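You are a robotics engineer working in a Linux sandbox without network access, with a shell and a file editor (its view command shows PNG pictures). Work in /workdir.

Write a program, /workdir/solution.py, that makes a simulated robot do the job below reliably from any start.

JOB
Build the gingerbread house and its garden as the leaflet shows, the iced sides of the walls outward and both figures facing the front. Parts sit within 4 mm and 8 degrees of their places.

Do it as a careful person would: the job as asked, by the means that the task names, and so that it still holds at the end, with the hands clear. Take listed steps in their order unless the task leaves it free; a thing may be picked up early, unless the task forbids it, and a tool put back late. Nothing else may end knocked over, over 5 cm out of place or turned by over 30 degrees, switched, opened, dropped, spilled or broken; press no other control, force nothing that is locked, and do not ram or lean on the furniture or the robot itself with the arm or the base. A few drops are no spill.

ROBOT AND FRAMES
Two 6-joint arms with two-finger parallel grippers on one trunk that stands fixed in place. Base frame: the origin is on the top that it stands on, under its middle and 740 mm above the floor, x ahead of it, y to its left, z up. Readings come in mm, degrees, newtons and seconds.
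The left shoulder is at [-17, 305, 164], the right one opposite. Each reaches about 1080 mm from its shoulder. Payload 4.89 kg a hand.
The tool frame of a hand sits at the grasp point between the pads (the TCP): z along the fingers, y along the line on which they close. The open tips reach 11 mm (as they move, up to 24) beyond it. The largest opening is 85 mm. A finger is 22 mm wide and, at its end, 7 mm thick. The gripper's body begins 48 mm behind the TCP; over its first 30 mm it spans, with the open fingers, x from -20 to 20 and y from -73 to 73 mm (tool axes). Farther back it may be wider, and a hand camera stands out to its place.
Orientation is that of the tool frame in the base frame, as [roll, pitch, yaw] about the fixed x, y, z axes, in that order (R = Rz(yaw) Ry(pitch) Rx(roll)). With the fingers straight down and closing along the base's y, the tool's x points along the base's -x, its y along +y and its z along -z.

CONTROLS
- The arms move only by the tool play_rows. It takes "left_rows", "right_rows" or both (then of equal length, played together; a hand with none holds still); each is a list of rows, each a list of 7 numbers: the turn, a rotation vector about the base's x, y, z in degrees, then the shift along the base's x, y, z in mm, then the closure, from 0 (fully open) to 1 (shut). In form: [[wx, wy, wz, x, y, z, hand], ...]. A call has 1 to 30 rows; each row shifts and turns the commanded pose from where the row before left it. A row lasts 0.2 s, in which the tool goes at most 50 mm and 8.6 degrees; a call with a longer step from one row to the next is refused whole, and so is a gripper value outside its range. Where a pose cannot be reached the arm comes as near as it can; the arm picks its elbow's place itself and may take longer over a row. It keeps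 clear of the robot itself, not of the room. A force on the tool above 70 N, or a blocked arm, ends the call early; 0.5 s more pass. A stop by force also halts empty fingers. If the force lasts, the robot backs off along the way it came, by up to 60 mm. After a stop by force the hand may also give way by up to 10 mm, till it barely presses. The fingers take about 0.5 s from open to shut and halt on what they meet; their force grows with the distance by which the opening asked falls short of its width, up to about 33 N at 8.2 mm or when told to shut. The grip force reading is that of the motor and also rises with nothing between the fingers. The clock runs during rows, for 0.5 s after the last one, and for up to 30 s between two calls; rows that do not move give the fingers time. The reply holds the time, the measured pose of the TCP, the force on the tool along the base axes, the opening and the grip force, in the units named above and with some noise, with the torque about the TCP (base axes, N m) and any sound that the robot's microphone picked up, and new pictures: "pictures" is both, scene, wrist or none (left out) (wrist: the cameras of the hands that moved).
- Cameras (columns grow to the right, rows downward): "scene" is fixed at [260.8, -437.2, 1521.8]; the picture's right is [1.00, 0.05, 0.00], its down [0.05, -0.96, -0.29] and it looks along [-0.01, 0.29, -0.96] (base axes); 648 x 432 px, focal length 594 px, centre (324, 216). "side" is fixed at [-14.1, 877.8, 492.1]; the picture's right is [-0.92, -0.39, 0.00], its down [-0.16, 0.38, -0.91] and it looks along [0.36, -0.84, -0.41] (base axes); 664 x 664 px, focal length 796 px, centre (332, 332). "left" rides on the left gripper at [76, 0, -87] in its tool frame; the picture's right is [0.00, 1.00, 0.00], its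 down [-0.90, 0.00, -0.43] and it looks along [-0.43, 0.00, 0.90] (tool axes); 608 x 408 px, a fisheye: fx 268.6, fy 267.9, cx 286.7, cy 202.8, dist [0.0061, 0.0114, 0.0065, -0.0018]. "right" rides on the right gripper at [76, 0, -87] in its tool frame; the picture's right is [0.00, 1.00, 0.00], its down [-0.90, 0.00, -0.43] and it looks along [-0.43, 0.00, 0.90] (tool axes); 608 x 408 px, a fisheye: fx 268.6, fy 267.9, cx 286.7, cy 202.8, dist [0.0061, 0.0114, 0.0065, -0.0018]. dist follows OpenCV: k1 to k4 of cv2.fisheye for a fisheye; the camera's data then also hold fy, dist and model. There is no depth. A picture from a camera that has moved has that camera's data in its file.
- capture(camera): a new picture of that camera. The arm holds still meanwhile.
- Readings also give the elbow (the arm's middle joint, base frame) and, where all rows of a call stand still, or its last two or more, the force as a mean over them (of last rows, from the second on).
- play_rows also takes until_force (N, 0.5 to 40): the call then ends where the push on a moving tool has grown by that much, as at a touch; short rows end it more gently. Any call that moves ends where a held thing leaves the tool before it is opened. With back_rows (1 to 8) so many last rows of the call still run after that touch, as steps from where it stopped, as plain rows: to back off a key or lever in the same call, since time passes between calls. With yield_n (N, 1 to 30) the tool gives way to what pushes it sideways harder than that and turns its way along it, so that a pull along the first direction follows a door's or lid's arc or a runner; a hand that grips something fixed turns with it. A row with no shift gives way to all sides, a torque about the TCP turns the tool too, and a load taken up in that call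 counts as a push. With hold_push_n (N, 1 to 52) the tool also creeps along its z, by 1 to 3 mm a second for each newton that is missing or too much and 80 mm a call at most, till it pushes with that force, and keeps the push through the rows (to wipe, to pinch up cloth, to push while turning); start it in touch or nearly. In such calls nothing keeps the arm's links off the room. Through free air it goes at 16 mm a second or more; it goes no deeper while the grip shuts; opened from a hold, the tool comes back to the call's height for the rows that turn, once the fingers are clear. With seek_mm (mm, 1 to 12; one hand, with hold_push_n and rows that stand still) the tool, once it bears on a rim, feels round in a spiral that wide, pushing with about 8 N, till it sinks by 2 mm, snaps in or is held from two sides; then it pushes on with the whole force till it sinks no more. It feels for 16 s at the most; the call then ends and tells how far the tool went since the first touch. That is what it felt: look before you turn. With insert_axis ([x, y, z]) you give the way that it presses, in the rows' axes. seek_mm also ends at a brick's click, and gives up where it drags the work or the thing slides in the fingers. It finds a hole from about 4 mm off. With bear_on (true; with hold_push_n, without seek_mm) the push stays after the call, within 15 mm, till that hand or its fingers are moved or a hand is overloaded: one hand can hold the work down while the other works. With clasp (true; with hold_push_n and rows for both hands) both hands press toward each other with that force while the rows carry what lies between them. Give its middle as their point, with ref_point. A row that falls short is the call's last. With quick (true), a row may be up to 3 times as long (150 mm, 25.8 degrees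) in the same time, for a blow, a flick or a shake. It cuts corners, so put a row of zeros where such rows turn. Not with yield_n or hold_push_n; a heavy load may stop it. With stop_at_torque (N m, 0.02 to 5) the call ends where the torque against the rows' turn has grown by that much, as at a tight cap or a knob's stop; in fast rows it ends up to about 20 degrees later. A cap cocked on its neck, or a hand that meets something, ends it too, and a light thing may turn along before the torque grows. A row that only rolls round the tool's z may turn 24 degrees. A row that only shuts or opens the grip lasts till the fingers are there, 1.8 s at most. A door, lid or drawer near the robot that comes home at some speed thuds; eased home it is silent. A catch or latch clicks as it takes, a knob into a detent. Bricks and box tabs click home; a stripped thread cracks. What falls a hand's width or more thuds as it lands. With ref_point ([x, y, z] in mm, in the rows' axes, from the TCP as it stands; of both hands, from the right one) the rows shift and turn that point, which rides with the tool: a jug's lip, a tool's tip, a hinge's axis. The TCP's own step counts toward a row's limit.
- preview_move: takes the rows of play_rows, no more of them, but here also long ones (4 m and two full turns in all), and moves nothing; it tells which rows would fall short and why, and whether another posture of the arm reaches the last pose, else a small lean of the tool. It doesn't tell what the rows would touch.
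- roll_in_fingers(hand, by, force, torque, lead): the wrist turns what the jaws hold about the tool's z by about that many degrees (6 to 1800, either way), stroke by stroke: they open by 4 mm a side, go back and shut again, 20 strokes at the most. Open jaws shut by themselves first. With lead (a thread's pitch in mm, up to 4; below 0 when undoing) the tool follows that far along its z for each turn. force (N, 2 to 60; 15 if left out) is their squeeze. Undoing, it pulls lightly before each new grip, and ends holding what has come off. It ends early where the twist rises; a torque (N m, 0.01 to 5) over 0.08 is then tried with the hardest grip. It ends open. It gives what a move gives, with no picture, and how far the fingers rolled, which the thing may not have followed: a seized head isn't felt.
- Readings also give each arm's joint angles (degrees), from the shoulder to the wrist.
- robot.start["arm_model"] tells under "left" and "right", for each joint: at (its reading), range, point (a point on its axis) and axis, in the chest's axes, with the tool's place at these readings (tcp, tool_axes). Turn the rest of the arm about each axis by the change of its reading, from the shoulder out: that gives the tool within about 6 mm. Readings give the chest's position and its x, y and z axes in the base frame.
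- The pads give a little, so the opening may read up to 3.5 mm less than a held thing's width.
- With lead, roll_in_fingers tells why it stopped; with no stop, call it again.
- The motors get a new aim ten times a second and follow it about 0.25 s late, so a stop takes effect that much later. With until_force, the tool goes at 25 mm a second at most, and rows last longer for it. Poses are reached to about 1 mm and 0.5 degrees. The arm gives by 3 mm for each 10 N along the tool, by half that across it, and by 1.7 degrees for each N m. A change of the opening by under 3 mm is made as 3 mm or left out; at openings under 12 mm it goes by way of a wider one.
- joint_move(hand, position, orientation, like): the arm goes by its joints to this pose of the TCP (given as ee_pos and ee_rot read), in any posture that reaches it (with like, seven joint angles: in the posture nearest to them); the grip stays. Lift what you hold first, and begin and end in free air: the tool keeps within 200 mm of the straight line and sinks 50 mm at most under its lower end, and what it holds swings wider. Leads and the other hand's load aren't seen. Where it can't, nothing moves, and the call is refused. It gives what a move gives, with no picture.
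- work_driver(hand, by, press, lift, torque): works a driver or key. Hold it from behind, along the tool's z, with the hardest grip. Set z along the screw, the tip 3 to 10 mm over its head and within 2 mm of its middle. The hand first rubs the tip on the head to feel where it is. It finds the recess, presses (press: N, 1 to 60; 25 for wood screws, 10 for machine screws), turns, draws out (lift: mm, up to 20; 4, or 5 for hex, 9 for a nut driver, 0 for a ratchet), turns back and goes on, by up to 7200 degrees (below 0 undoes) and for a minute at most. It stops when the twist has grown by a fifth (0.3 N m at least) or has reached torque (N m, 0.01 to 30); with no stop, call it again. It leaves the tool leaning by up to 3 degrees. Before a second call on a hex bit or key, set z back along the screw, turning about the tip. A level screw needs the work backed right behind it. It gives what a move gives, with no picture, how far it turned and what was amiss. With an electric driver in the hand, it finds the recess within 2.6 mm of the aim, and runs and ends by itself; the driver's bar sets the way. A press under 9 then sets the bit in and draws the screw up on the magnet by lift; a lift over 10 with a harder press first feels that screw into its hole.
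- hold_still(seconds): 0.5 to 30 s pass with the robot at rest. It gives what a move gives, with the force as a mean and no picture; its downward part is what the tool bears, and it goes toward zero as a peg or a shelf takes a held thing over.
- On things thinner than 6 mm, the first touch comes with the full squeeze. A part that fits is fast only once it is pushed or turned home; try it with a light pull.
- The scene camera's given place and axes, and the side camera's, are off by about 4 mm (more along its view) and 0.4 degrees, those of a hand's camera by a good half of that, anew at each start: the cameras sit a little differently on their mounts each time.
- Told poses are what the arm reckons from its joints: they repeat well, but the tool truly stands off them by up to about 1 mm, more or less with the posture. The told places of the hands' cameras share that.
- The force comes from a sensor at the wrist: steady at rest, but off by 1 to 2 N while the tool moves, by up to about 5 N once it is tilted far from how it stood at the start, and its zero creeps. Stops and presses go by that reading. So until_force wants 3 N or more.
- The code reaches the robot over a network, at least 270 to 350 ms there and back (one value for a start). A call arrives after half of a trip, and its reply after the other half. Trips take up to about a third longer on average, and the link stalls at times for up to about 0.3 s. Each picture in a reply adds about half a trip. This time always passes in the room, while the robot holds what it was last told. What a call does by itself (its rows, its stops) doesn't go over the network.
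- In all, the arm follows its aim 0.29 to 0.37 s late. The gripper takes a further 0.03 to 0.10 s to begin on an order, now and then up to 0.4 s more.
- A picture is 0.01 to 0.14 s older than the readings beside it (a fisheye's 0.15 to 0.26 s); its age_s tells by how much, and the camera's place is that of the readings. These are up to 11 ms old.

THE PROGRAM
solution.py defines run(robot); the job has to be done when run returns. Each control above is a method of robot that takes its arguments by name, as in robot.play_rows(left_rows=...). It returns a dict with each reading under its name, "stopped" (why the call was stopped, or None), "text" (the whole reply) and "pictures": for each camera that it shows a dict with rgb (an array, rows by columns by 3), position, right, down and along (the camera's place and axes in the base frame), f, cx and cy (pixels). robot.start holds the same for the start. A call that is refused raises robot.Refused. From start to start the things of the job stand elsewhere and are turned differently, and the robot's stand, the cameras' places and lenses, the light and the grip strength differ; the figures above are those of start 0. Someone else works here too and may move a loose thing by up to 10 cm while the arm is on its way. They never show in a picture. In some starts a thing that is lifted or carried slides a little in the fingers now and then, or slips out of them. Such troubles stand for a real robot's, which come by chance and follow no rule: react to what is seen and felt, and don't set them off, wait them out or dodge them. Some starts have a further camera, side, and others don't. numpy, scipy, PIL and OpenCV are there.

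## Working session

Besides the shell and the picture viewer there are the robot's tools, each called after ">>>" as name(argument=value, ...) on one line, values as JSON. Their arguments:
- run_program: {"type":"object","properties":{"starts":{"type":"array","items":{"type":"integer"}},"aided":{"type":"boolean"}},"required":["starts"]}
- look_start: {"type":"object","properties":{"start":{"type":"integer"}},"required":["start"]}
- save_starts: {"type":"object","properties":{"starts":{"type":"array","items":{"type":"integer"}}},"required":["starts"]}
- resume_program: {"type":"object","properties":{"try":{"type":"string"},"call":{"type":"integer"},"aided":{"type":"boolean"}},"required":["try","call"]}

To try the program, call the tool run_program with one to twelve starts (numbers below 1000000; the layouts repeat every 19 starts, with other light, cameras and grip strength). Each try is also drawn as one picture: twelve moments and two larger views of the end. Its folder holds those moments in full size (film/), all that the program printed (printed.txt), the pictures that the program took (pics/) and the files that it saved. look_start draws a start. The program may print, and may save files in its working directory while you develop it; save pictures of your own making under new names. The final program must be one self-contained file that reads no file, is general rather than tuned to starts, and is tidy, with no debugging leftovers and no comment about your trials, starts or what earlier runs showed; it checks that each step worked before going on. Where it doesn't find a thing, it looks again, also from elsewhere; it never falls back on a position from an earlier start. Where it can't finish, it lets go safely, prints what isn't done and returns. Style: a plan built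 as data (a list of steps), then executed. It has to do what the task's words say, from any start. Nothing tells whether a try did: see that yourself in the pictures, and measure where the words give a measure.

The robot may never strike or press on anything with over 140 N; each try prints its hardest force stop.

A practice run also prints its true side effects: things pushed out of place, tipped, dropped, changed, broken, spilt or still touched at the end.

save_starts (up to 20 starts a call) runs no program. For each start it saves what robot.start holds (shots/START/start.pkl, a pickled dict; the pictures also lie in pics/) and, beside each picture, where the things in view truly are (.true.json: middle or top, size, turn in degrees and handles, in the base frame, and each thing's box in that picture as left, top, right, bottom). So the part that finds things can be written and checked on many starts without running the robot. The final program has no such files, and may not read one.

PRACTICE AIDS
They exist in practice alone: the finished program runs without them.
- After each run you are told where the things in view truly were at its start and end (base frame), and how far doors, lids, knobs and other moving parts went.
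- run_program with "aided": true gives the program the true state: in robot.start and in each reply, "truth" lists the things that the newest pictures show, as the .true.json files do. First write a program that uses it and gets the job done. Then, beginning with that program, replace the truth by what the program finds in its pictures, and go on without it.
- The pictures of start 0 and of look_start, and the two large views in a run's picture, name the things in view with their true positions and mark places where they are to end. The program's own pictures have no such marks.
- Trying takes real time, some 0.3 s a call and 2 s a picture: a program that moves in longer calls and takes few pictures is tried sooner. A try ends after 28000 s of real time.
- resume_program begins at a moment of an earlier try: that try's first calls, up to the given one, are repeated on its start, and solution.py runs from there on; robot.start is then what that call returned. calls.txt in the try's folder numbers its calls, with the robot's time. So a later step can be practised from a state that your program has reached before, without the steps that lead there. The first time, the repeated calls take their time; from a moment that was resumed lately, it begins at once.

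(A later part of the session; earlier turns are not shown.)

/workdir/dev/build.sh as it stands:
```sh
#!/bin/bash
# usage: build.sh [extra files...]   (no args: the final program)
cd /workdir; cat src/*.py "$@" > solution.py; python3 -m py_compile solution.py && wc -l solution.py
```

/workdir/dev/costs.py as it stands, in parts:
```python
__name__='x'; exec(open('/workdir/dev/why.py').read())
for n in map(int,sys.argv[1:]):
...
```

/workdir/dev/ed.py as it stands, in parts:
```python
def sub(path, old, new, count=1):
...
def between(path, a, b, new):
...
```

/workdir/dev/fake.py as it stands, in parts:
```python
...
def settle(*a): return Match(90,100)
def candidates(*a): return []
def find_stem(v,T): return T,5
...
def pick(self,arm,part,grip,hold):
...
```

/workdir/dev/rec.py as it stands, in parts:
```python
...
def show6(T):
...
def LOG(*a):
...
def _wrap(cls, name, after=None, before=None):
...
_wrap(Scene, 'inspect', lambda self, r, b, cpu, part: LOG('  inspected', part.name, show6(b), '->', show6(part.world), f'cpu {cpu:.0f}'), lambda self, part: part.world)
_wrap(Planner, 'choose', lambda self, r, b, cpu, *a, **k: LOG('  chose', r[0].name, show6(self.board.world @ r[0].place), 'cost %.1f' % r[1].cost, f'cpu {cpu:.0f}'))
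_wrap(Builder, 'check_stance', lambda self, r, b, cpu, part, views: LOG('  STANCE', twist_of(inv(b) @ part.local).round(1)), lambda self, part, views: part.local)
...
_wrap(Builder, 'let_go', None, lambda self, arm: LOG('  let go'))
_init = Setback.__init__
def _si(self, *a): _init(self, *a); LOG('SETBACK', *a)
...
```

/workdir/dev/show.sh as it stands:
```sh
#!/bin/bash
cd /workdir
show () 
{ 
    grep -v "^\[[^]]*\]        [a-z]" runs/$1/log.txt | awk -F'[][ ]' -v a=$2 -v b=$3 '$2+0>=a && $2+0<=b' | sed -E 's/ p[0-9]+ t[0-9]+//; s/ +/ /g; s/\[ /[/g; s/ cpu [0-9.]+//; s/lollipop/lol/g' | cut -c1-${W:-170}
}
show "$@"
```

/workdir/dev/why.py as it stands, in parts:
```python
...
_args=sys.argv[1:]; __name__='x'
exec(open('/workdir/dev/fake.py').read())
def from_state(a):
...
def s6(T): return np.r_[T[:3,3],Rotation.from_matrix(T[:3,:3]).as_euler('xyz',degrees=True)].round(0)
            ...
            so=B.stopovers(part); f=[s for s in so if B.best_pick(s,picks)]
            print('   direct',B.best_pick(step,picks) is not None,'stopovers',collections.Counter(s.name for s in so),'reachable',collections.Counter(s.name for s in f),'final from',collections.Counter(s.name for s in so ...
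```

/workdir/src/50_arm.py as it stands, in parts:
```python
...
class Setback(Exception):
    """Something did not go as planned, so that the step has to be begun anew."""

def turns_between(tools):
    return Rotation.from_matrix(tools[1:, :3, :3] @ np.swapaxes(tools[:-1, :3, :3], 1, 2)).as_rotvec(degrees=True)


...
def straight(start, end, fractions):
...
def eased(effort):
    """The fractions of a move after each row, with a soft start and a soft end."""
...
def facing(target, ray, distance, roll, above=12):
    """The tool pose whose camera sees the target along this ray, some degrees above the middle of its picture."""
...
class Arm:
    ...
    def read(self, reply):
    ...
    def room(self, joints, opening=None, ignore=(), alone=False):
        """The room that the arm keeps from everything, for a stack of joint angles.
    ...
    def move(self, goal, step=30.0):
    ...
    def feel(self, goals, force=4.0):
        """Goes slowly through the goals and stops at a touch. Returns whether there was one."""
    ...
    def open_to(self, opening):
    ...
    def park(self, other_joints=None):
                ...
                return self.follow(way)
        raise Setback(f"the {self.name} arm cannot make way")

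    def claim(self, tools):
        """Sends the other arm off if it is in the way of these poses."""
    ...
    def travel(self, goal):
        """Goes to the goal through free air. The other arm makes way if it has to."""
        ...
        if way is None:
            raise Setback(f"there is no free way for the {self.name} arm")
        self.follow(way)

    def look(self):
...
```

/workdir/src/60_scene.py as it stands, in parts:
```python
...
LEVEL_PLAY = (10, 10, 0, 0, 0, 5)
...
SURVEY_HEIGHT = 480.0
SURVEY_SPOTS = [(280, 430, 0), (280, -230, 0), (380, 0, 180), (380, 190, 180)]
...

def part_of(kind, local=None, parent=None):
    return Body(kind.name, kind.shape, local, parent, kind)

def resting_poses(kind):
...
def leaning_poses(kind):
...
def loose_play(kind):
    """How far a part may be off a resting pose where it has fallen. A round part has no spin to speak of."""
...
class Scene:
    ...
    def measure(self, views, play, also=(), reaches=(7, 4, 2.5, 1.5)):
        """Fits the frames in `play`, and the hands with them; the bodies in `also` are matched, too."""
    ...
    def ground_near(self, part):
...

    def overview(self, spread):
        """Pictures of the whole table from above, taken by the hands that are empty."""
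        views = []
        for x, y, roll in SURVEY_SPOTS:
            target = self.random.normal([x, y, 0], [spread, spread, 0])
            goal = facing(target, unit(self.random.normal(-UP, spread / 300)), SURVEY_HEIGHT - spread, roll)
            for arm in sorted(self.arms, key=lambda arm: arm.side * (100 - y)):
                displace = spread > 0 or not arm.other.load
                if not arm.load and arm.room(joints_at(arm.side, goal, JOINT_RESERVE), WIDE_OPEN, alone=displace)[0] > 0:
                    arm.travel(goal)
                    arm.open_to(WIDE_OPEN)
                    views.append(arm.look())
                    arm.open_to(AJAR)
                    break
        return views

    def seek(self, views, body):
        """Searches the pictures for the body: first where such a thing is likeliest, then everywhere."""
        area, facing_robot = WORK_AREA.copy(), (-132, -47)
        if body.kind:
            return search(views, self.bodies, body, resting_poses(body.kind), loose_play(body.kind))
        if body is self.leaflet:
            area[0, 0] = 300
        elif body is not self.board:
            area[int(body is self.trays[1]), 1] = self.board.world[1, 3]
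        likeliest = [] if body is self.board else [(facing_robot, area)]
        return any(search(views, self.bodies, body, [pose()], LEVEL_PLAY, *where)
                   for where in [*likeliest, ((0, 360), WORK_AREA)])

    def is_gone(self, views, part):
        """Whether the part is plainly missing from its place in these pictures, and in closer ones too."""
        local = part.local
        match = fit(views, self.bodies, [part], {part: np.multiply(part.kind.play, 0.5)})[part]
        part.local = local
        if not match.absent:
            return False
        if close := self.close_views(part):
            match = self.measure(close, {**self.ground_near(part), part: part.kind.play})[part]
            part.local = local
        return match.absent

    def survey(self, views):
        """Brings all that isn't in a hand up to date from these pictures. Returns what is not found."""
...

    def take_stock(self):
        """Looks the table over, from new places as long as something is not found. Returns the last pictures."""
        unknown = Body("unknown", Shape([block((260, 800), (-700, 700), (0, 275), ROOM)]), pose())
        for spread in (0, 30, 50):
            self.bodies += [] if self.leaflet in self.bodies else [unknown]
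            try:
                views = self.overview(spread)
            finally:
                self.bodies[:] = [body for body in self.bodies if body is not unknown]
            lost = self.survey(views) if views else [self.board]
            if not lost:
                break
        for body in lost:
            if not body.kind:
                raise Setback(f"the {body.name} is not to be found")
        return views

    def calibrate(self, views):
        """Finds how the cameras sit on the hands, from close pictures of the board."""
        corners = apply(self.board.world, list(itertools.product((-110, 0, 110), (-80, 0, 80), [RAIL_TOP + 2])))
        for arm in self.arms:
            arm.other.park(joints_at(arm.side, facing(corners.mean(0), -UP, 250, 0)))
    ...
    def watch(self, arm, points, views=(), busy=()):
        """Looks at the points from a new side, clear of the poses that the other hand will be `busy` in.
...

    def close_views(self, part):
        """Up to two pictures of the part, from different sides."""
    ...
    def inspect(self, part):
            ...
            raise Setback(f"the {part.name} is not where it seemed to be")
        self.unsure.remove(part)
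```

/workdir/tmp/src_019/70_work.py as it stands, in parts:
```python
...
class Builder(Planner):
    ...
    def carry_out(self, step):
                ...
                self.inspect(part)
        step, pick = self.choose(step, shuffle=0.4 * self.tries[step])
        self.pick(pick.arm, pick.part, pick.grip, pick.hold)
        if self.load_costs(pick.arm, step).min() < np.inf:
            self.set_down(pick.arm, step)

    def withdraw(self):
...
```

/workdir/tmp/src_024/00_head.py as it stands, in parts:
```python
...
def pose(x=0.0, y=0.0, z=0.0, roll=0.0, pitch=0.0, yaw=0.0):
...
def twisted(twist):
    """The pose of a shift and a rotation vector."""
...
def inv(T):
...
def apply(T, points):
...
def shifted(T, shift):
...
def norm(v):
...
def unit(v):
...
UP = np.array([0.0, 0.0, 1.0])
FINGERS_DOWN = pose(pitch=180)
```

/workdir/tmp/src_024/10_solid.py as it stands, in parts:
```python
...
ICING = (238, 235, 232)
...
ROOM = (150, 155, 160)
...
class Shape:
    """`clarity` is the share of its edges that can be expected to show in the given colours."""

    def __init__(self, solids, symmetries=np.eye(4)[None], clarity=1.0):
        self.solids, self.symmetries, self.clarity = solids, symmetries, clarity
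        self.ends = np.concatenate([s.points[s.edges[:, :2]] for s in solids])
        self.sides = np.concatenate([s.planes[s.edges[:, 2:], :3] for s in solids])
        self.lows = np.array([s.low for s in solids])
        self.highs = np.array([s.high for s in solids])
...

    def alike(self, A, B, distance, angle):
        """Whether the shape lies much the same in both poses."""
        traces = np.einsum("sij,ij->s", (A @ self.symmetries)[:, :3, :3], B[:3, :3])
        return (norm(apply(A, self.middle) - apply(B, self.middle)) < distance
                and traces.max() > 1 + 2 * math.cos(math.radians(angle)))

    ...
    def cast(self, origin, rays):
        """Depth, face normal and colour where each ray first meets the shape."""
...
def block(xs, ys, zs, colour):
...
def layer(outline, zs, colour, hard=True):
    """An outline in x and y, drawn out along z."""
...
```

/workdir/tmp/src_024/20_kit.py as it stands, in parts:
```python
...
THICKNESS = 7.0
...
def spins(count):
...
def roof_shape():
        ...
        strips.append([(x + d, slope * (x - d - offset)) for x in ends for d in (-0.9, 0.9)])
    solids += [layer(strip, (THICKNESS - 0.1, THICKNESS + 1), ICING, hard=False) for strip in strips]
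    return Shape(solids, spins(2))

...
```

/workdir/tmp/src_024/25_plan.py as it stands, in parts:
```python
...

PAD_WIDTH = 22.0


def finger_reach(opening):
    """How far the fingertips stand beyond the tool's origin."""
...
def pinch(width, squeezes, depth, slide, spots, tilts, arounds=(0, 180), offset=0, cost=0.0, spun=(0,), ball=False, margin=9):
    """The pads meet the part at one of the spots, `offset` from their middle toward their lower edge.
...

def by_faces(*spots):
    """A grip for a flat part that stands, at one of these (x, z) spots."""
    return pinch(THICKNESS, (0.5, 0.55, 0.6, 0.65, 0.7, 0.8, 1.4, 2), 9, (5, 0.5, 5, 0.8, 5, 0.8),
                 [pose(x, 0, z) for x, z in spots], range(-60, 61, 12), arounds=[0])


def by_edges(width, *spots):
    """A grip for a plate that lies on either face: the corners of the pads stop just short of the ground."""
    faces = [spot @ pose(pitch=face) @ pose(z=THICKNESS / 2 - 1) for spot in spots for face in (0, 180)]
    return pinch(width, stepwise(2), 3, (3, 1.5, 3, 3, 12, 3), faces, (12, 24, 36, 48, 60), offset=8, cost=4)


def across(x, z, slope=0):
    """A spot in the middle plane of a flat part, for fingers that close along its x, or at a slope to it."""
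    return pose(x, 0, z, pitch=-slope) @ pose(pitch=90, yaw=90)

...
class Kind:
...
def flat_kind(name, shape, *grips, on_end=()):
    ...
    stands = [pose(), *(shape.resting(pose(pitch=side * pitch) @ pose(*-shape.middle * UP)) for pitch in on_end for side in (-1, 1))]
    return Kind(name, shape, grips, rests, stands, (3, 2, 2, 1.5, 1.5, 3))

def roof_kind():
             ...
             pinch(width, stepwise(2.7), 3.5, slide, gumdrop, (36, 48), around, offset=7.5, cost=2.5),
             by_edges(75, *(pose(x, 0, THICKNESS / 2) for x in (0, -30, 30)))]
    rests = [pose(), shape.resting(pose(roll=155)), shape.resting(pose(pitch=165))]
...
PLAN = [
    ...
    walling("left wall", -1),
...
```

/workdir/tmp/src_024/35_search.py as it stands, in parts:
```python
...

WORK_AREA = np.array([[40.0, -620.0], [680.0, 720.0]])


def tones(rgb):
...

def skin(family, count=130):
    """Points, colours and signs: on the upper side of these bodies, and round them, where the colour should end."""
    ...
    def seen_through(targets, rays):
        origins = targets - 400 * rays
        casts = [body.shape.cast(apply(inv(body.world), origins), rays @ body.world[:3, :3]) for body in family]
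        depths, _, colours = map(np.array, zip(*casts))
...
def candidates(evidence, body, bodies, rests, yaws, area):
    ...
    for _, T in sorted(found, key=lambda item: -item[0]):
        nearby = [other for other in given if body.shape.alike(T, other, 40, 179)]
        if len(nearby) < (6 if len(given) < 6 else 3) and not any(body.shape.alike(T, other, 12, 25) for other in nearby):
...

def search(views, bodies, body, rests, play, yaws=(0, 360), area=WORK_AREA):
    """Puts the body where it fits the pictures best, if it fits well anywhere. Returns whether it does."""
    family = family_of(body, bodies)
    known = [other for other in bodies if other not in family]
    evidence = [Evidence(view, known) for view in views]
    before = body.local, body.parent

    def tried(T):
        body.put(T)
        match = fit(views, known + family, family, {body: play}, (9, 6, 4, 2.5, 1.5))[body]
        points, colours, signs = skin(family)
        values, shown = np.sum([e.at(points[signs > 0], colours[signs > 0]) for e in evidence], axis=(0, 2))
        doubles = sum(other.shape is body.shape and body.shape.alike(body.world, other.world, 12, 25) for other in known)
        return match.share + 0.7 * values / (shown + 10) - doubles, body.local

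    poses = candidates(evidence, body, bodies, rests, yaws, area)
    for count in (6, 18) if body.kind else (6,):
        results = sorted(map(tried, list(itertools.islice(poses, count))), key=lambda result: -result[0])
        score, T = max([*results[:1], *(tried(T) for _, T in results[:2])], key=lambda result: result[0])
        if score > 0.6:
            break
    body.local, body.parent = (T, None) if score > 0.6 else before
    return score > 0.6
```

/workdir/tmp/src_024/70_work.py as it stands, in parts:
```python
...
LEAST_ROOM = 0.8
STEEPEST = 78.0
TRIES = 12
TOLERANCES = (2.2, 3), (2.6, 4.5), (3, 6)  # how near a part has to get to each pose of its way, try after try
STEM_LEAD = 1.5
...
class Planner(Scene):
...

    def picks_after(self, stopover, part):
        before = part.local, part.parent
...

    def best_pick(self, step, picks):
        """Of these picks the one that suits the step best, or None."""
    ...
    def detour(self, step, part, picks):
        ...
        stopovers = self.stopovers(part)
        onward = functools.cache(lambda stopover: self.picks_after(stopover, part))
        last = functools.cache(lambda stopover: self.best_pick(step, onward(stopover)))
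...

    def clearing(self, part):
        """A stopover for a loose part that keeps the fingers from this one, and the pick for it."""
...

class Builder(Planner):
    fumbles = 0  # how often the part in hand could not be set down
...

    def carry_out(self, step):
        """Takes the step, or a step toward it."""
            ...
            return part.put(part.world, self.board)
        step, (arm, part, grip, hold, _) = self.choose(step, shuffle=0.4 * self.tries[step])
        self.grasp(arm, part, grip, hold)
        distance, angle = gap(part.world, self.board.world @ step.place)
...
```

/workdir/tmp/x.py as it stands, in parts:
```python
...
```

```bash
cd /workdir; export OMP_NUM_THREADS=1; cat > tmp/e.py <<'EOF'
exec(open('/workdir/dev/ed.py').read())
# shapes
sub('src/10_solid.py','''    """`clarity` is the share of its edges that can be expected to show in the given colours."""

    def __init__(self, solids, symmetries=np.eye(4)[None], clarity=1.0):
        self.solids, self.symmetries, self.clarity = solids, symmetries, clarity
''','''    """`clarity` is the share of its edges that can be expected to show in the given colours.

    `plain` is the same shape without a fine pattern that would mislead a search."""

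    def __init__(self, solids, symmetries=np.eye(4)[None], clarity=1.0, plain=None):
        self.solids, self.symmetries, self.clarity, self.plain = solids, symmetries, clarity, plain or self
''')
sub('src/20_kit.py','''    solids += [layer(strip, (THICKNESS - 0.1, THICKNESS + 1), ICING, hard=False) for strip in strips]
    return Shape(solids, spins(2))''','''    lattice = [layer(strip, (THICKNESS - 0.1, THICKNESS + 1), ICING, hard=False) for strip in strips]
    return Shape(solids + lattice, spins(2), plain=Shape(solids))''')
# search
sub('src/35_search.py','casts = [body.shape.cast(apply(inv(body.world), origins), rays @ body.world[:3, :3]) for body in family]','casts = [body.shape.plain.cast(apply(inv(body.world), origins), rays @ body.world[:3, :3]) for body in family]')
sub('src/35_search.py','''WORK_AREA = np.array([[40.0, -620.0], [680.0, 720.0]])
''','''WORK_AREA = np.array([[40.0, -620.0], [680.0, 720.0]])
FOUND = 0.6  # the score from which a thing counts as found
''')
sub('src/35_search.py','body.shape.alike(T, other, 40, 179)]','norm(apply(T - other, body.shape.middle)) < 40]')
between('src/35_search.py','def search(views','','''def search(views, bodies, body, rests, play, yaws=(0, 360), area=WORK_AREA):
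    """The poses in which the body fits the pictures best, each after its score, the best first."""
    family = family_of(body, bodies)
    known = [other for other in bodies if other not in family]
    evidence = [Evidence(view, known) for view in views]
    before, results = (body.local, body.parent), []

    def tried(T):
        body.put(T)
        match = fit(views, known + family, family, {body: play}, (9, 6, 4, 2.5, 1.5))[body]
        points, colours, signs = skin(family)
        values, shown = np.sum([e.at(points[signs > 0], colours[signs > 0]) for e in evidence], axis=(0, 2))
        doubles = sum(other.shape is body.shape and body.shape.alike(body.world, other.world, 12, 25) for other in known)
        results.append((match.share + 0.7 * values / (shown + 10) - doubles, body.local))
        results.sort(key=lambda result: -result[0])

    poses = candidates(evidence, body, bodies, rests, yaws, area)
    for count in (6, 18) if body.kind else (6,):
        for T in list(itertools.islice(poses, count)):
            tried(T)
        for _, T in results[:2]:
            tried(T)
        if results[0][0] > FOUND:
            break
    body.local, body.parent = before
    return results


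def search_near(views, bodies, part, rests, play, count):
    """Poses of the part near its present one that close pictures suggest."""
    world, shape = part.world, part.shape
    known = [other for other in bodies if other is not part]
    area = apply(world, shape.middle)[:2] + [[-50], [50]]
    poses = list(itertools.islice(candidates([Evidence(view, known) for view in views], part, known, rests, (0, 360), area), count))
    part.shape = shape.plain
    for index, T in enumerate(poses):
        part.put(T)
        fit(views, [*known, part], [part], {part: 2 * play}, (20, 14, 9, 5, 2.5))
        poses[index] = part.world
    part.shape = shape
    part.put(world)
    return poses


''')
between('src/60_scene.py','    def overview(self, spread):','    def is_gone(','''    def overview(self, spread):
        """Pictures of the whole table from above, taken by the hands that are empty."""
        views = []
        for x, y, roll in SURVEY_SPOTS:
            target = self.random.normal([x, y, 0], [spread, spread, 0])
            goal = facing(target, unit(self.random.normal(-UP, spread / 300)), SURVEY_HEIGHT - spread, roll)
            for arm in sorted(self.arms, key=lambda arm: arm.side * (100 - y)):
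                displace = spread > 0 or not arm.other.load
                if not arm.load and arm.room(joints_at(arm.side, goal, JOINT_RESERVE), WIDE_OPEN, alone=displace)[0] > 0:
                    with contextlib.suppress(Blocked):
                        arm.travel(goal)
                        arm.open_to(WIDE_OPEN)
                        views.append(arm.look())
                        arm.open_to(AJAR)
                        break
        return views

    def seek(self, views, body):
        """Searches the pictures for the body: first where such a thing is likeliest, then everywhere."""
        area, facing_robot = WORK_AREA.copy(), (-132, -47)
        if body is self.leaflet:
            area[0, 0] = 300
        elif body in self.trays.values():
            area[int(body is self.trays[1]), 1] = self.board.world[1, 3]
        rests, play = (resting_poses(body.kind), loose_play(body.kind)) if body.kind else ([pose()], LEVEL_PLAY)
        likeliest = [] if body.kind or body is self.board else [(facing_robot, area)]
        for where in [*likeliest, ((0, 360), WORK_AREA)]:
            score, T = search(views, self.bodies, body, rests, play, *where)[0]
            if score > FOUND:
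                body.put(T)
                return True
        return False

    def track_down(self, views, part):
        """Looks closely at the spots where the pictures hint at a lost part, till it is found."""
        last, middle, spots = part.world, part.shape.middle, []
        hints = search(views, self.bodies, part, resting_poses(part.kind), loose_play(part.kind))
        for _, T in sorted(hints, key=lambda hint: norm(apply(hint[1] - last, middle)) / 1000 - hint[0]):
            if len(spots) < 3 and all(norm(apply(T - spot, middle)) > 70 for spot in spots):
                spots.append(T)
                part.put(T)
                self.bodies.append(part)
                with contextlib.suppress(Missing):
                    return self.inspect(part)
        part.put(last)

''')
between('src/60_scene.py','    def take_stock(self):','    def calibrate(','''    def take_stock(self):
        """Looks the table over, from new places as long as something is not found. Returns the last pictures."""
        unknown = Body("unknown", Shape([block((260, 800), (-700, 700), (0, 275), ROOM)]), pose())
        earlier = []
        for spread in (0, 30, 50):
            self.bodies += [] if self.leaflet in self.bodies else [unknown]
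            try:
                views = self.overview(spread)
            finally:
                self.bodies[:] = [body for body in self.bodies if body is not unknown]
            lost = self.survey(views) if views else [self.board]
            if not lost:
                break
            earlier += views
        for body in lost:
            if not body.kind:
                raise Setback(f"the {body.name} is not to be found")
            self.track_down(earlier, body)
        return views

''')
between('src/60_scene.py','    def close_views(self, part):','','''    def close_views(self, part, earlier=()):
        """Up to two pictures of the part, from different sides and from others than the earlier ones."""
        views = []
        for arm in sorted(self.arms, key=lambda arm: -arm.side * part.world[1, 3]):
            for attempt in range(3):
                if len(views) < min(attempt + 1, 2) and not arm.load:
                    if attempt > len(views):
                        arm.other.park()
                    views += self.watch(arm, apply(part.world, part.shape.outline), [*earlier, *views])
        return views

    def inspect(self, part):
        """Finds from close pictures just how a loose part lies, and which face it shows."""
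        views, world, parent = self.close_views(part), part.world, part.parent
        if not views:
            return
        middle, play, rests = pose(*part.shape.middle), loose_play(part.kind), resting_poses(part.kind)
        jolts = self.random.normal(0, play, (8, 6)) * np.linspace(0, 1.3, 8)[:, None]
        starts = [(world @ middle @ twisted(jolt) @ inv(middle), 0) for jolt in jolts]
        for count in (8, 24):
            starts += [(T, 4) for T in search_near(views, self.bodies, part, rests, play, count)]
            starts += [(T @ pose(yaw=180), cost + 2) for T, cost in starts]
            if settle(views, self.bodies, part, part, starts, play).share > 0.65:
                break
            starts, rests = [(part.world, 0)], rests + leaning_poses(part.kind)
            views += self.close_views(part, views) if len(views) < 3 else []
        part.put(part.world, parent if part.shape.alike(part.world, world, 8, 12) else None)
        if not self.measure(views, {**self.ground_near(part), part: part.kind.play})[part].good:
            self.bodies.remove(part)
            raise Missing(f"the {part.name} is not where it seemed to be")
        self.unsure.discard(part)


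''')
sub('src/50_arm.py','''def turns_between(tools):''','''class Blocked(Setback):
    """An arm finds no free way."""


class Missing(Setback):
    """A part is not where it is looked for."""


def turns_between(tools):''')
sub('src/50_arm.py','raise Setback(f"the {self.name} arm cannot make way")','raise Blocked(f"the {self.name} arm cannot make way")')
sub('src/50_arm.py','raise Setback(f"there is no free way for','raise Blocked(f"there is no free way for')
EOF
python3 tmp/e.py; grep -h "fit 2" -A1 runs/019_start*/log.txt runs/024_start*/log.txt | grep -B1 inspected | grep fit | sed -E 's/.*; ([a-z ]+) ([0-9.]+)\/([0-9]+) .*/\2 \3 \1/; ' | sort -n | head -24 | cut -c1-50 | paste - - - -;  grep -h inspected runs/019_start*/log.txt runs/024_start*/log.txt | wc -l
```

```text
[556 p195 t1702]    fit 2 snowman 0.62/417 [-0.   	[775 p281 t2144]    fit 2 fence 0.60/670 [-0.9  0.	0.58 136 orange lollipop	0.58 288 roof panel
0.61 146 orange lollipop	0.61 236 roof panel	0.62 174 orange lollipop	0.62 496 forked tree half
0.64 254 roof panel	0.64 259 roof panel	0.66 260 roof panel	0.68 458 forked tree half
0.69 60 purple lollipop	0.70 152 orange lollipop	0.70 257 roof panel	0.71 428 forked tree half
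0.73 115 roof panel	0.75 78 purple lollipop	0.76 157 orange lollipop	0.78 170 purple lollipop
0.79 2291 roof panel	0.80 157 orange lollipop	0.80 321 gingerbread man	0.80 353 gingerbread man
132
```

```bash
cd /workdir; export OMP_NUM_THREADS=1; grep -n "class Body" -A24 src/*.py | cut -d- -f3- ; grep -n "def room_among" -A22 src/40_robot.py | cut -d- -f2-; grep -n "def closure_for" -B2 -A4 src/40_robot.py | cut -d- -f2-
```

```text
src/30_vision.py:6:class Body:
    """A shape, or a mere frame, at a pose that is given in its parent or else in the base frame."""

    def __init__(self, name, shape=None, local=None, parent=None, kind=None):
        self.name, self.shape, self.local, self.parent, self.kind = name, shape, local, parent, kind

    @property
    def world(self):
        return self.parent.world @ self.local if self.parent else self.local

    def chain(self):
        return [self, *(self.parent.chain() if self.parent else ())]

    def put(self, world, parent=None):
        self.local, self.parent = inv(parent.world) @ world if parent else world, parent


class View:
    """A picture from a hand's camera. `balls` stand for the robot, which hides a part of the scene."""

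    def __init__(self, picture, hand, mount, balls):
        self.rgb = np.asarray(picture["rgb"], np.float32)
        self.focal = np.array([picture["f"], picture.get("fy", picture["f"])])
        self.centre = np.array([picture["cx"], picture["cy"]])
        self.fisheye = picture.get("model") == "fisheye"
115:def room_among(balls, bodies, table=True, enough=30.0):
    """For each of a stack of sets of balls, the room that it keeps from the table and the bodies."""
    room = np.minimum((balls[..., 2] - balls[..., 3]).min(1), enough) if table else np.full(len(balls), enough)
    owner, balls = np.repeat(np.arange(len(balls)), balls.shape[1]), balls.reshape(-1, 4)

    def outside(points, box):
        return norm(np.maximum(np.maximum(box.low - points, points - box.high), 0))

    low = balls[:, 2] - balls[:, 3]
    for body in bodies:
        T = body.world
        index = np.flatnonzero(low < apply(T, body.shape.middle)[2] + body.shape.radius + enough)
        points = apply(inv(T), balls[index, :3])
        near = outside(points, body.shape) - balls[index, 3] < enough
        points, index = points[near], index[near]
        for solid in body.shape.solids if len(index) else ():
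            if solid.hard:
                distance = outside(points, solid)
                near = np.flatnonzero(distance - balls[index, 3] < room[owner[index]])
                beyond = (points[near] @ solid.planes[:, :3].T + solid.planes[:, 3]).max(1)
                np.minimum.at(room, owner[index[near]], np.maximum(distance[near], beyond) - balls[index[near], 3])
    return room



86:def closure_for(opening):
    return float(np.interp(opening, [0, 8.9, 25.1, 42.4, 85.2], [1, 0.9, 0.7, 0.5, 0]))


@functools.lru_cache(maxsize=32)
```

```bash
cd /workdir; export OMP_NUM_THREADS=1; cat > tmp/e.py <<'EOF'
exec(open('/workdir/dev/ed.py').read())
sub('src/10_solid.py','''    def alike(self, A, B, distance, angle):''','''    def apart(self, A, B):
        """How far its middle is moved from one pose to the other."""
        return norm(apply(A, self.middle) - apply(B, self.middle))

    def alike(self, A, B, distance, angle):''')
sub('src/10_solid.py','''        return (norm(apply(A, self.middle) - apply(B, self.middle)) < distance
                and traces.max() > 1 + 2 * math.cos(math.radians(angle)))''','''        return self.apart(A, B) < distance and traces.max() > 1 + 2 * math.cos(math.radians(angle))''')
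sub('src/35_search.py','norm(apply(T - other, body.shape.middle)) < 40]','body.shape.apart(T, other) < 40]')
sub('src/35_search.py','''def skin(family''','''def is_double(body, bodies):
    """Whether another body of the same shape is known to lie just there."""
    return any(other is not body and other.shape is body.shape and body.shape.alike(body.world, other.world, 12, 25)
               for other in bodies)


def skin(family''')
sub('src/35_search.py','''        doubles = sum(other.shape is body.shape and body.shape.alike(body.world, other.world, 12, 25) for other in known)
        results.append((match.share + 0.7 * values / (shown + 10) - doubles, body.local))''','''        results.append((match.share + 0.7 * values / (shown + 10) - is_double(body, known), body.local))''')
sub('src/35_search.py','''    poses = candidates(evidence, body, bodies, rests, yaws, area)
    for count in (6, 18) if''','''    poses = itertools.chain([body.world] if body.kind else [], candidates(evidence, body, bodies, rests, yaws, area))
    for count in (7, 18) if''')
sub('src/60_scene.py','def part_of(kind, local=None, parent=None):','def part_of(kind, local=np.eye(4), parent=None):')
between('src/60_scene.py','        last, middle, spots =','    def is_gone(','''        last, apart, spots = part.world, part.shape.apart, []
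        hints = search(views, self.bodies, part, resting_poses(part.kind), loose_play(part.kind))
        for _, T in sorted(hints, key=lambda hint: apart(hint[1], last) / 1000 - hint[0]):
            if len(spots) < 3 and all(apart(T, spot) > 70 for spot in spots):
                spots.append(T)
                part.put(T)
                self.bodies.append(part)
                self.unsure.add(part)
                with contextlib.suppress(Missing):
                    return self.inspect(part)
        part.put(last)

''')
sub('src/60_scene.py','''        if not self.measure(views, {**self.ground_near(part), part: part.kind.play})[part].good:
            self.bodies.remove(part)''','''        match = self.measure(views, {**self.ground_near(part), part: part.kind.play})[part]
        if not match.good or match.expected < 20 or is_double(part, self.bodies):
            self.bodies.remove(part)''')
sub('src/60_scene.py','self.unsure.discard(part)','self.unsure.remove(part)')
# grips
between('src/25_plan.py','def by_faces(*spots):','def by_edges(','''def by_faces(*spots):
    """A grip for a flat part that stands, at one of these (x, z) spots."""
    return pinch(THICKNESS, FACE_SQUEEZES, 9, FACE_SLIDE, [pose(x, 0, z) for x, z in spots], range(-60, 61, 12), arounds=[0])


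def by_rim(shape, plane=np.eye(4)):
    """A grip by the faces anywhere round the rim, for a plate that leans on something. It lies in the x and z of `plane`."""
    spots = []
    for pitch in (90, -90, 180, 45, -45, 135, -135, 0):
        x, _, z = apply(inv(plane @ pose(pitch=pitch)), shape.balls[:, :3]).T
        spots.append(plane @ pose(pitch=pitch) @ pose(x[z > z.max() - 2].mean(), 0, z.max() - 8))
    return pinch(THICKNESS, FACE_SQUEEZES, 9, FACE_SLIDE, spots, range(-48, 49, 16), arounds=[0], cost=5)


''')
sub('src/25_plan.py','''PAD_WIDTH = 22.0
''','''PAD_WIDTH = 22.0
FACE_SQUEEZES = (0.5, 0.55, 0.6, 0.65, 0.7, 0.8, 1.4, 2)
FACE_SLIDE = (5, 0.5, 5, 0.8, 5, 0.8)
''')
sub('src/25_plan.py','return Kind(name, shape, grips, rests, stands, (3, 2, 2, 1.5, 1.5, 3))','return Kind(name, shape, [*grips, by_rim(shape)], rests, stands, (3, 2, 2, 1.5, 1.5, 3))')
sub('src/25_plan.py','''             by_edges(75, *(pose(x, 0, THICKNESS / 2) for x in (0, -30, 30)))]''','''             by_edges(75, *(pose(x, 0, THICKNESS / 2) for x in (0, -30, 30))),
             by_rim(shape, pose(z=THICKNESS / 2, roll=90))]''')
# planner
sub('src/70_work.py','TRIES = 12','TRIES = 20')
between('src/70_work.py','    def picks_after(','    def best_pick(','''    def picks_at(self, part, world):
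        """The same, if the part were in this pose."""
        before = part.local, part.parent
        part.put(world)
        picks = self.picks_of(part)
        part.local, part.parent = before
        return picks

''')
sub('src/70_work.py','self.picks_after(stopover, part))','self.picks_at(part, self.board.world @ stopover.place))')
between('src/70_work.py','    def clearing(self, part):','class Builder','''    def clearing(self, step, part):
        """A stopover for a loose part that keeps the fingers from this one, and the pick for it."""
        built, balls = [self.holder_of(step) for step in PLAN], carried(part.world[None], part.shape.balls)
        rooms = {other: room_among(balls, [other], False, 90)[0] for other in self.bodies
                 if other.kind and other is not part and other not in built}
        near = sorted((other for other in rooms if rooms[other] < 90), key=rooms.get)
        self.bodies[:] = [body for body in self.bodies if body not in near]
        picks = self.picks_of(part) if near else []
        helps = picks and (self.best_pick(step, picks) or self.detour(step, part, picks))
        self.bodies += near
        for other in near if helps else ():
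            picks = self.picks_of(other)
            for stopover in self.stopovers(other, 150) if picks else ():
                if stopover.name == "rack" and (pick := self.best_pick(stopover, picks)):
                    return stopover, pick
        return None

    def choose(self, step, shuffle):
        """The step to take, and the pick for it: this one, or else one that makes a part handier.

        Failing both, the pick is any that gets a part out of its tight spot, or None."""
        picks = {part: self.picks_of(part, shuffle) for part in self.spares(step.kind)}
        if not picks:
            raise Setback(f"no {step.kind.name} is to be found")
        if pick := self.best_pick(step, sum(picks.values(), [])):
            return step, pick
        for part in picks:
            if option := self.detour(step, part, picks[part]) or self.clearing(step, part):
                return option
        options = [Pick(*found[:3], found.holds[found.costs.argmin()], found.costs.min()) for found in sum(picks.values(), [])]
        return step, min(options, key=lambda pick: pick.cost, default=None)

    def dragging(self, part):
        """How a part that can't be grasped is best drawn aside: the arm, its tool's pose at the touch, and the shift."""
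        middle, others = apply(part.world, part.shape.middle), [body for body in self.bodies if body is not part]
        balls = carried(raised(part.world, 2)[None], part.shape.balls)[0]
        least = min(room_among(balls[None], others, False)[0], 2) - 2.5
        options = []
        for _ in range(200):
            arm, shift = self.random.choice(self.arms), np.r_[self.random.uniform(-50, 50, 2), 0]
            spot = self.random.normal(middle, [10, 10, 0]) + 100 * UP
            depth = part.shape.cast(apply(inv(part.world), spot), -part.world[2:3, :3])[0][0]
            lean = pose(yaw=self.random.uniform(0, 360)) @ pose(pitch=self.random.uniform(-25, 25))
            touch = backed(shifted(lean @ FINGERS_DOWN, spot - min(depth, 200) * UP), finger_reach(SHUT))
            sweep = np.linspace(0, shift, 8)
            stroke = np.array([[raised(touch, FAR)], *([shifted(touch, way)] for way in sweep)])
            if (len(options) < 12 and room_among(balls + np.c_[sweep, np.zeros(8)][:, None], others, False).min() > least
                    and self.stroke_costs(arm, stroke, SHUT, [part])[0] < np.inf):
                count = sum(len(found.holds) for found in self.picks_at(part, shifted(part.world, shift)))
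                options.append((min(count, 30) + norm(shift) / 10, arm, touch, shift))
        if not options:
            raise Setback(f"there is no way to take hold of the {part.name}")
        return max(options, key=lambda option: option[0])[1:]


''')
sub('src/70_work.py','''    def carry_out(self, step):''','''    def drag(self, part):
        """Draws a part out of a tight spot, with the fingertips pressed lightly on it."""
        arm, touch, shift = self.dragging(part)
        arm.claim(np.array([touch, shifted(touch, shift)]))
        arm.travel(raised(touch, FAR))
        arm.open_to(SHUT)
        arm.move(raised(touch, 15))
        self.unsure.add(part)
        if not arm.feel([raised(touch, -15)], force=3):
            raise Setback(f"the {part.name} is not where it was")
        start = arm.tool
        arm.play(straight(start, shifted(start, shift), eased(norm(shift) / 3)), hold_push_n=4)
        part.put(shifted(part.world, (arm.tool - start)[:3, 3] * [1, 1, 0]))
        arm.move(raised(arm.tool, FAR), step=12)

    def carry_out(self, step):''')
sub('src/70_work.py','''        step, (arm, part, grip, hold, _) = self.choose(step, shuffle=0.4 * self.tries[step])
''','''        step, pick = self.choose(step, shuffle=0.4 * self.tries[step])
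        if not pick:
            return self.drag(self.spares(step.kind)[0])
        arm, part, grip, hold, _ = pick
''')
sub('src/70_work.py','''STEEPEST = 78.0
''','''STEEPEST = 78.0
SHUT = 13.0  # the opening of fingers that press on something
''')
sub('dev/rec.py',"'cost %.1f' % r[1].cost","'cost %.1f' % (r[1].cost if r[1] else -1)")
sub('dev/rec.py',"_init = Setback.__init__","_wrap(Planner, 'dragging', lambda self, r, b, cpu, part: LOG('  DRAG', r[0].name, show6(r[1]), r[2].round(), f'cpu {cpu:.0f}'))\n_wrap(Scene, 'track_down', None, lambda self, views, part: LOG('  TRACK', part.name))\n_init = Setback.__init__")
sub('dev/fake.py',"def candidates(*a): return []","def search_near(*a): return []")
sub('dev/why.py',"B.picks_after(s,part)","B.picks_at(part,B.board.world@s.place)")
open('/workdir/dev/why.py','a').write("""        else:
            try: r=B.dragging(part); print('   drag',r[0].name,s6(r[1]),r[2].round(),sum(len(f.holds) for f in B.picks_at(part,shifted(part.world,r[2]))))
            except Setback as e: print(e)
""")
EOF
python3 tmp/e.py; time python3 dev/why.py "024_start50:no way" "024_start51:STEP front gable 0";  python3 dev/fake2.py "024_start56:no way"; grep -n "slipped" runs/024_start5[016]/log.txt runs/024_start61/log.txt| cut -c1-80
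```

```text
024_start50:no way front gable leaflet [470.  31.   0.   0.   0. -86.] board [309. 101.   1.   0.   0. -91.]
   gable [475. -52.   5.  77.  -3. -85.] []
   drag right [425. -73.  46. 180.   9.  63.] [-43.  37.   0.] 33
024_start51:STEP front gable 0 front gable leaflet [468. 108.   0.   0.  -0. -95.] board [296. 102.   0.  -0.   0. -90.]
   gable [405. 354.  11. -95.   0. -89.] []
   drag right [ 465.  345.   34. -180.    7.  -99.] [21. 29.  0.] 19
The house and its garden are built.
024_start56:no way cpu 157 wall/1:L11>12* wall:R12>12 wall/1:L48>42* wall:L42>48* wall:L0>0 roof:R0>40 roof:R1>40 cand:R1>0 fork:L0>0 fork:R0>0 poin:L0>0 poin:R0>0 ging:L12>12 snow:R12>12 oran/1:L50>39 purp:L20>65 fenc:R0>0 fenc:R12>12
runs/024_start50/log.txt:43:[81 p22 t235] SETBACK the gable has slipped out of t
runs/024_start51/log.txt:24:[51 p12 t168] SETBACK the gable has slipped out of t
runs/024_start56/log.txt:56:[100 p32 t290] SETBACK the wall has slipped out of t
runs/024_start61/log.txt:86:[138 p48 t369] SETBACK the wall has slipped out of t
runs/024_start61/log.txt:177:[272 p96 t772] SETBACK the roof panel has slipped o
real	0m8.362s
user	0m7.763s
sys	0m0.340s
```

```bash
cd /workdir; echo 'del PLAN[2:]' > tmp/x.py; dev/build.sh dev/rec.py tmp/x.py
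```

```text
2395 solution.py
```

>>> resume_program(try="024_start50", call=81)

```text
start 50: the program ran to its end; ended at 2716 s after 719 calls; force stops 0; side effects: none; picture: runs/025_start50/film.png
truly, at the start (base frame, mm): iced house board middle [309.0, 101.0, 13.0], turned -91.0 degrees; gingerbread gable middle [403.0, 336.0, 60.0], turned -95.0 degrees; gingerbread gable middle [410.0, -136.0, 60.0], turned -89.0 degrees; gingerbread wall middle [355.0, 318.0, 36.0], turned -95.0 degrees; gingerbread wall middle [363.0, -115.0, 36.0], turned -89.0 degrees; forked tree half middle [362.0, 402.0, 38.0], turned -95.0 degrees; forked tree half middle [366.0, -199.0, 38.0], turned -89.0 degrees; pointed tree half middle [412.0, 448.0, 46.0], turned -95.0 degrees; pointed tree half middle [413.0, -248.0, 46.0], turned -89.0 degrees; gingerbread man middle [367.0, 463.0, 40.0], turned -95.0 degrees; snowman biscuit middle [367.0, -261.0, 41.0], turned -89.0 degrees; biscuit fence middle [262.0, 456.0, 26.0], turned -95.0 degrees; biscuit fence middle [263.0, -247.0, 26.0], turned -89.0 degrees; gingerbread roof panel middle [222.0, 330.0, 20.0], turned -21.0 degrees; lollipop middle [223.0, 451.0, 18.0], turned 124.0 degrees; gingerbread roof panel middle [256.0, -136.0, 20.0], turned -89.0 degrees
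truly, at the end (base frame, mm): iced house board middle [309.0, 101.0, 13.0], turned -91.0 degrees; gingerbread gable middle [393.0, 100.0, 64.0], turned 90.0 degrees; gingerbread gable middle [579.0, -248.0, 4.0], turned 19.0 degrees; gingerbread wall middle [355.0, 318.0, 36.0], turned -95.0 degrees; gingerbread wall middle [346.0, -127.0, 36.0], turned -89.0 degrees; forked tree half middle [362.0, 402.0, 38.0], turned -95.0 degrees; forked tree half middle [348.0, -210.0, 38.0], turned -88.0 degrees; pointed tree half middle [412.0, 448.0, 46.0], turned -95.0 degrees; pointed tree half middle [396.0, -259.0, 46.0], turned -89.0 degrees; gingerbread man middle [367.0, 463.0, 40.0], turned -95.0 degrees; snowman biscuit middle [350.0, -272.0, 41.0], turned -88.0 degrees; biscuit fence middle [262.0, 456.0, 26.0], turned -95.0 degrees; biscuit fence middle [246.0, -258.0, 26.0], turned -88.0 degrees; gingerbread roof panel middle [222.0, 330.0, 20.0], turned -21.0 degrees; lollipop middle [223.0, 451.0, 18.0], turned 124.0 degrees; gingerbread roof panel middle [240.0, -147.0, 20.0], turned -89.0 degrees
front gable: the gable is not where it seemed to be
front gable: the gable has slipped out of the fingers
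front gable: the gable has slipped out of the fingers
front gable: the gable has slipped out of the fingers
front gable: the fingers did not get hold of the gable
front gable: the fingers did not get hold of the gable
front gable: the gable has slipped out of the fingers
front gable: the gable has slipped out of the fingers
front gable: the gable has slipped out of the fingers
front gable: the gable has slipped out of the fingers
front gable: the gable has slipped out of the fingers
front gable: the gable has slipped out of the fingers
front gable: the gable has slipped out of the fingers
front gable: the gable has slipped out of the fingers
Not done: front gable
```

>>> resume_program(try="024_start51", call=99)

```text
start 51: the program ran to its end; ended at 2694 s after 749 calls; force stops 0; side effects: none; picture: runs/026_start51/film.png
truly, at the start (base frame, mm): iced house board middle [297.0, 102.0, 13.0], turned -90.0 degrees; gingerbread gable middle [391.0, 341.0, 60.0], turned -93.0 degrees; gingerbread gable middle [385.0, -133.0, 60.0], turned -90.0 degrees; gingerbread wall middle [344.0, 321.0, 36.0], turned -93.0 degrees; gingerbread wall middle [339.0, -111.0, 36.0], turned -90.0 degrees; forked tree half middle [348.0, 405.0, 38.0], turned -93.0 degrees; forked tree half middle [339.0, -195.0, 38.0], turned -90.0 degrees; pointed tree half middle [396.0, 453.0, 46.0], turned -93.0 degrees; pointed tree half middle [385.0, -245.0, 46.0], turned -90.0 degrees; gingerbread man middle [351.0, 467.0, 40.0], turned -93.0 degrees; snowman biscuit middle [339.0, -257.0, 41.0], turned -90.0 degrees; biscuit fence middle [246.0, 456.0, 26.0], turned -93.0 degrees; biscuit fence middle [235.0, -240.0, 26.0], turned -90.0 degrees; gingerbread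 roof panel middle [237.0, 345.0, 20.0], turned -93.0 degrees; lollipop middle [285.0, 486.0, 18.0], turned -53.0 degrees; gingerbread roof panel middle [231.0, -128.0, 20.0], turned -90.0 degrees
truly, at the end (base frame, mm): iced house board middle [297.0, 102.0, 13.0], turned -90.0 degrees; gingerbread gable middle [575.0, 459.0, 4.0], turned -79.0 degrees; gingerbread gable middle [381.0, 103.0, 64.0], turned 91.0 degrees; gingerbread wall middle [344.0, 321.0, 36.0], turned -93.0 degrees; gingerbread wall middle [339.0, -111.0, 36.0], turned -90.0 degrees; forked tree half middle [348.0, 405.0, 38.0], turned -93.0 degrees; forked tree half middle [339.0, -195.0, 38.0], turned -90.0 degrees; pointed tree half middle [396.0, 453.0, 46.0], turned -93.0 degrees; pointed tree half middle [385.0, -245.0, 46.0], turned -90.0 degrees; gingerbread man middle [351.0, 467.0, 40.0], turned -93.0 degrees; snowman biscuit middle [339.0, -257.0, 41.0], turned -90.0 degrees; biscuit fence middle [246.0, 457.0, 26.0], turned -93.0 degrees; biscuit fence middle [235.0, -240.0, 26.0], turned -90.0 degrees; gingerbread roof panel middle [237.0, 345.0, 20.0], turned -93.0 degrees; lollipop middle [284.0, 486.0, 19.0], turned -52.0 degrees; gingerbread roof panel middle [231.0, -128.0, 20.0], turned -90.0 degrees
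front gable: the gable has slipped out of the fingers
front gable: the gable has slipped out of the fingers
front gable: the fingers did not get hold of the gable
front gable: the gable has slipped out of the fingers
front gable: the gable has slipped out of the fingers
front gable: the gable has slipped out of the fingers
front gable: the gable has slipped out of the fingers
front gable: the gable has slipped out of the fingers
front gable: the gable has slipped out of the fingers
front gable: the gable has slipped out of the fingers
front gable: the gable has slipped out of the fingers
front gable: the gable has slipped out of the fingers
front gable: the gable has slipped out of the fingers
front gable: the gable has slipped out of the fingers
front gable: the gable is not where it was
front gable: the gable has slipped out of the fingers
front gable: the gable has slipped out of the fingers
front gable: the gable has slipped out of the fingers
Not done: front gable
```

```bash
cd /workdir; W=150 dev/show.sh 025_start50 0 230 | grep  "STEP\|SETBACK\|placed\|DRAG\|stopped\|pick\|inspected\|held\|TRACK\|grip" | cut -c1-135 | head -44;  W=150 dev/show.sh 026_start51 0 160 | grep  "STEP\|SETBACK\|placed\|DRAG\|stopped\|pick\|inspected\|held\|TRACK\|grip" | cut -c1-135 | head -20
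```

```text
[63] TRACK gable
[71] SETBACK the gable is not where it seemed to be
[79] inspected gable [419. -135.4 8.6 10.5 -3.7 -87.7] -> [473.8 -51.6 5.7 76.6 -2.7 -85.2]
[93] STEP front gable 0
[93] DRAG right [420.1 -36.2 45.2 180. -7.5 161. ] [39. 45. 0.]
[97] stopped: stopped in row 6 (right hand): the force on the tool changed by as much as was asked; the commanded pose now lies on the 
[99] STEP front gable 1
[103] inspected gable [511.4 -5.7 5.7 76.6 -2.7 -85.2] -> [476. -48.3 5. 76.9 -2.6 -85.1]
[103] DRAG left [409. -46.6 47.6 180. -2. 30.7] [30. 50. 0.]
[108] stopped: stopped in row 7 (left hand): the force on the tool changed by as much as was asked; the commanded pose now lies on the 
[110] STEP front gable 2
[118] inspected gable [505.7 0.8 5. 76.9 -2.6 -85.1] -> [480.5 -29.3 13.8 89.1 0.1 -85.5]
[118] DRAG left [431.8 -30.8 42. 180. -7.1 120.5] [34. -37. 0.]
[123] stopped: stopped in row 6 (left hand): the force on the tool changed by as much as was asked; the commanded pose now lies on the 
[125] STEP front gable 3
[129] inspected gable [513.7 -64.9 13.8 89.1 0.1 -85.5] -> [485.6 -40.8 4. 81.3 1. -84.2]
[129] DRAG right [419.8 -31.2 41.9 180. -4.1 -166.6] [46. -32. 0.]
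[134] stopped: stopped in row 6 (right hand): the force on the tool changed by as much as was asked; the commanded pose now lies on the
[136] STEP front gable 4
[144] SETBACK the gable is not where it seemed to be
[164] STEP front gable 5
[168] inspected gable [490.5 -46.1 2.8 81.1 0.7 -84.1] -> [490.1 -45.8 3.9 82.2 0.7 -83.7]
[168] DRAG left [432.1 -41. 37.3 180. 17.7 175.8] [33. 46. 0.]
[173] stopped: stopped in row 5 (left hand): the force on the tool changed by as much as was asked; the commanded pose now lies on the 
[175] STEP front gable 6
[180] inspected gable [526. -0.4 3.9 82.2 0.7 -83.7] -> [490.8 -43.5 2.9 80.8 0.1 -83.6]
[180] DRAG right [441.3 -53.9 37.3 180. -14.1 64.7] [-30. -26. 0.]
[185] stopped: stopped in row 5 (right hand): the force on the tool changed by as much as was asked; the commanded pose now lies on the
[187] STEP front gable 7
[195] inspected gable [461.8 -69. 2.9 80.8 0.1 -83.6] -> [477.8 -53.8 6.1 83.4 3.8 -79.3]
[195] pick right gable [477.8 -53.8 6.1 83.4 3.8 -79.3] grip 1 tilt 15 tool in part [-35.1 15.5 33.1 94.3 -19.5 -12.7]
[203] grip 74.0 -> 74.2 0.7
[205] grip 73.4 -> 73.9 1.8
[207] grip 72.8 -> 73.9 2.2
[209] grip 72.2 -> 73.6 3.3
[211] stopped: stopped in row 14 (right hand): the held thing left the tool; the commanded pose is now the measured one [0.0, 1.1, 0.2]
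[212] SETBACK the gable has slipped out of the fingers
[41] STEP front gable 0
[45] inspected gable [404.9 354.5 9.7 93.9 -0.9 90.9] -> [404.7 354.1 11.8 -95.3 0.4 -88.7]
[45] DRAG right [455. 343.9 34.6 180. -3.1 -172.3] [18. 30. 0.]
[50] stopped: stopped in row 6 (right hand): the force on the tool changed by as much as was asked; the commanded pose now lies on the 
[52] STEP front gable 1
[57] inspected gable [422.8 383. 11.8 -95.3 0.4 -88.7] -> [416.6 372.2 2.9 -90.2 0.3 -89.1]
[57] DRAG left [474.5 373.2 29.4 180. -14.6 -141.7] [28. 50. 0.]
[62] stopped: stopped in row 5 (left hand): the force on the tool changed by as much as was asked; the commanded pose now lies on the r
[64] STEP front gable 2
[68] inspected gable [444. 421.4 2.9 -90.2 0.3 -89.1] -> [443.8 421. 3. -90.6 0.3 -89. ]
[68] pick right gable [443.8 421. 3. -90.6 0.3 -89. ] grip 1 tilt 24 tool in part [27.5 -16.3 35.9 -81.6 18.2 25.4]
[78] grip 73.4 -> 73.9 0.8
[80] grip 72.8 -> 73.7 1.4
[82] grip 72.2 -> 72.8 0.8
[84] grip 71.6 -> 72.8 1.7
[86] stopped: stopped in row 3 (right hand): the held thing left the tool; the commanded pose is now the measured one [0.3, 0.7, -0.3]
[88] grip 70.4 -> 71.3 2.0
[90] SETBACK the gable has slipped out of the fingers
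[106] STEP front gable 3
[110] inspected gable [447.7 426.9 3.9 90.4 0.3 91.4] -> [447.8 426.8 2.6 -90.2 0.2 -88.6]
```

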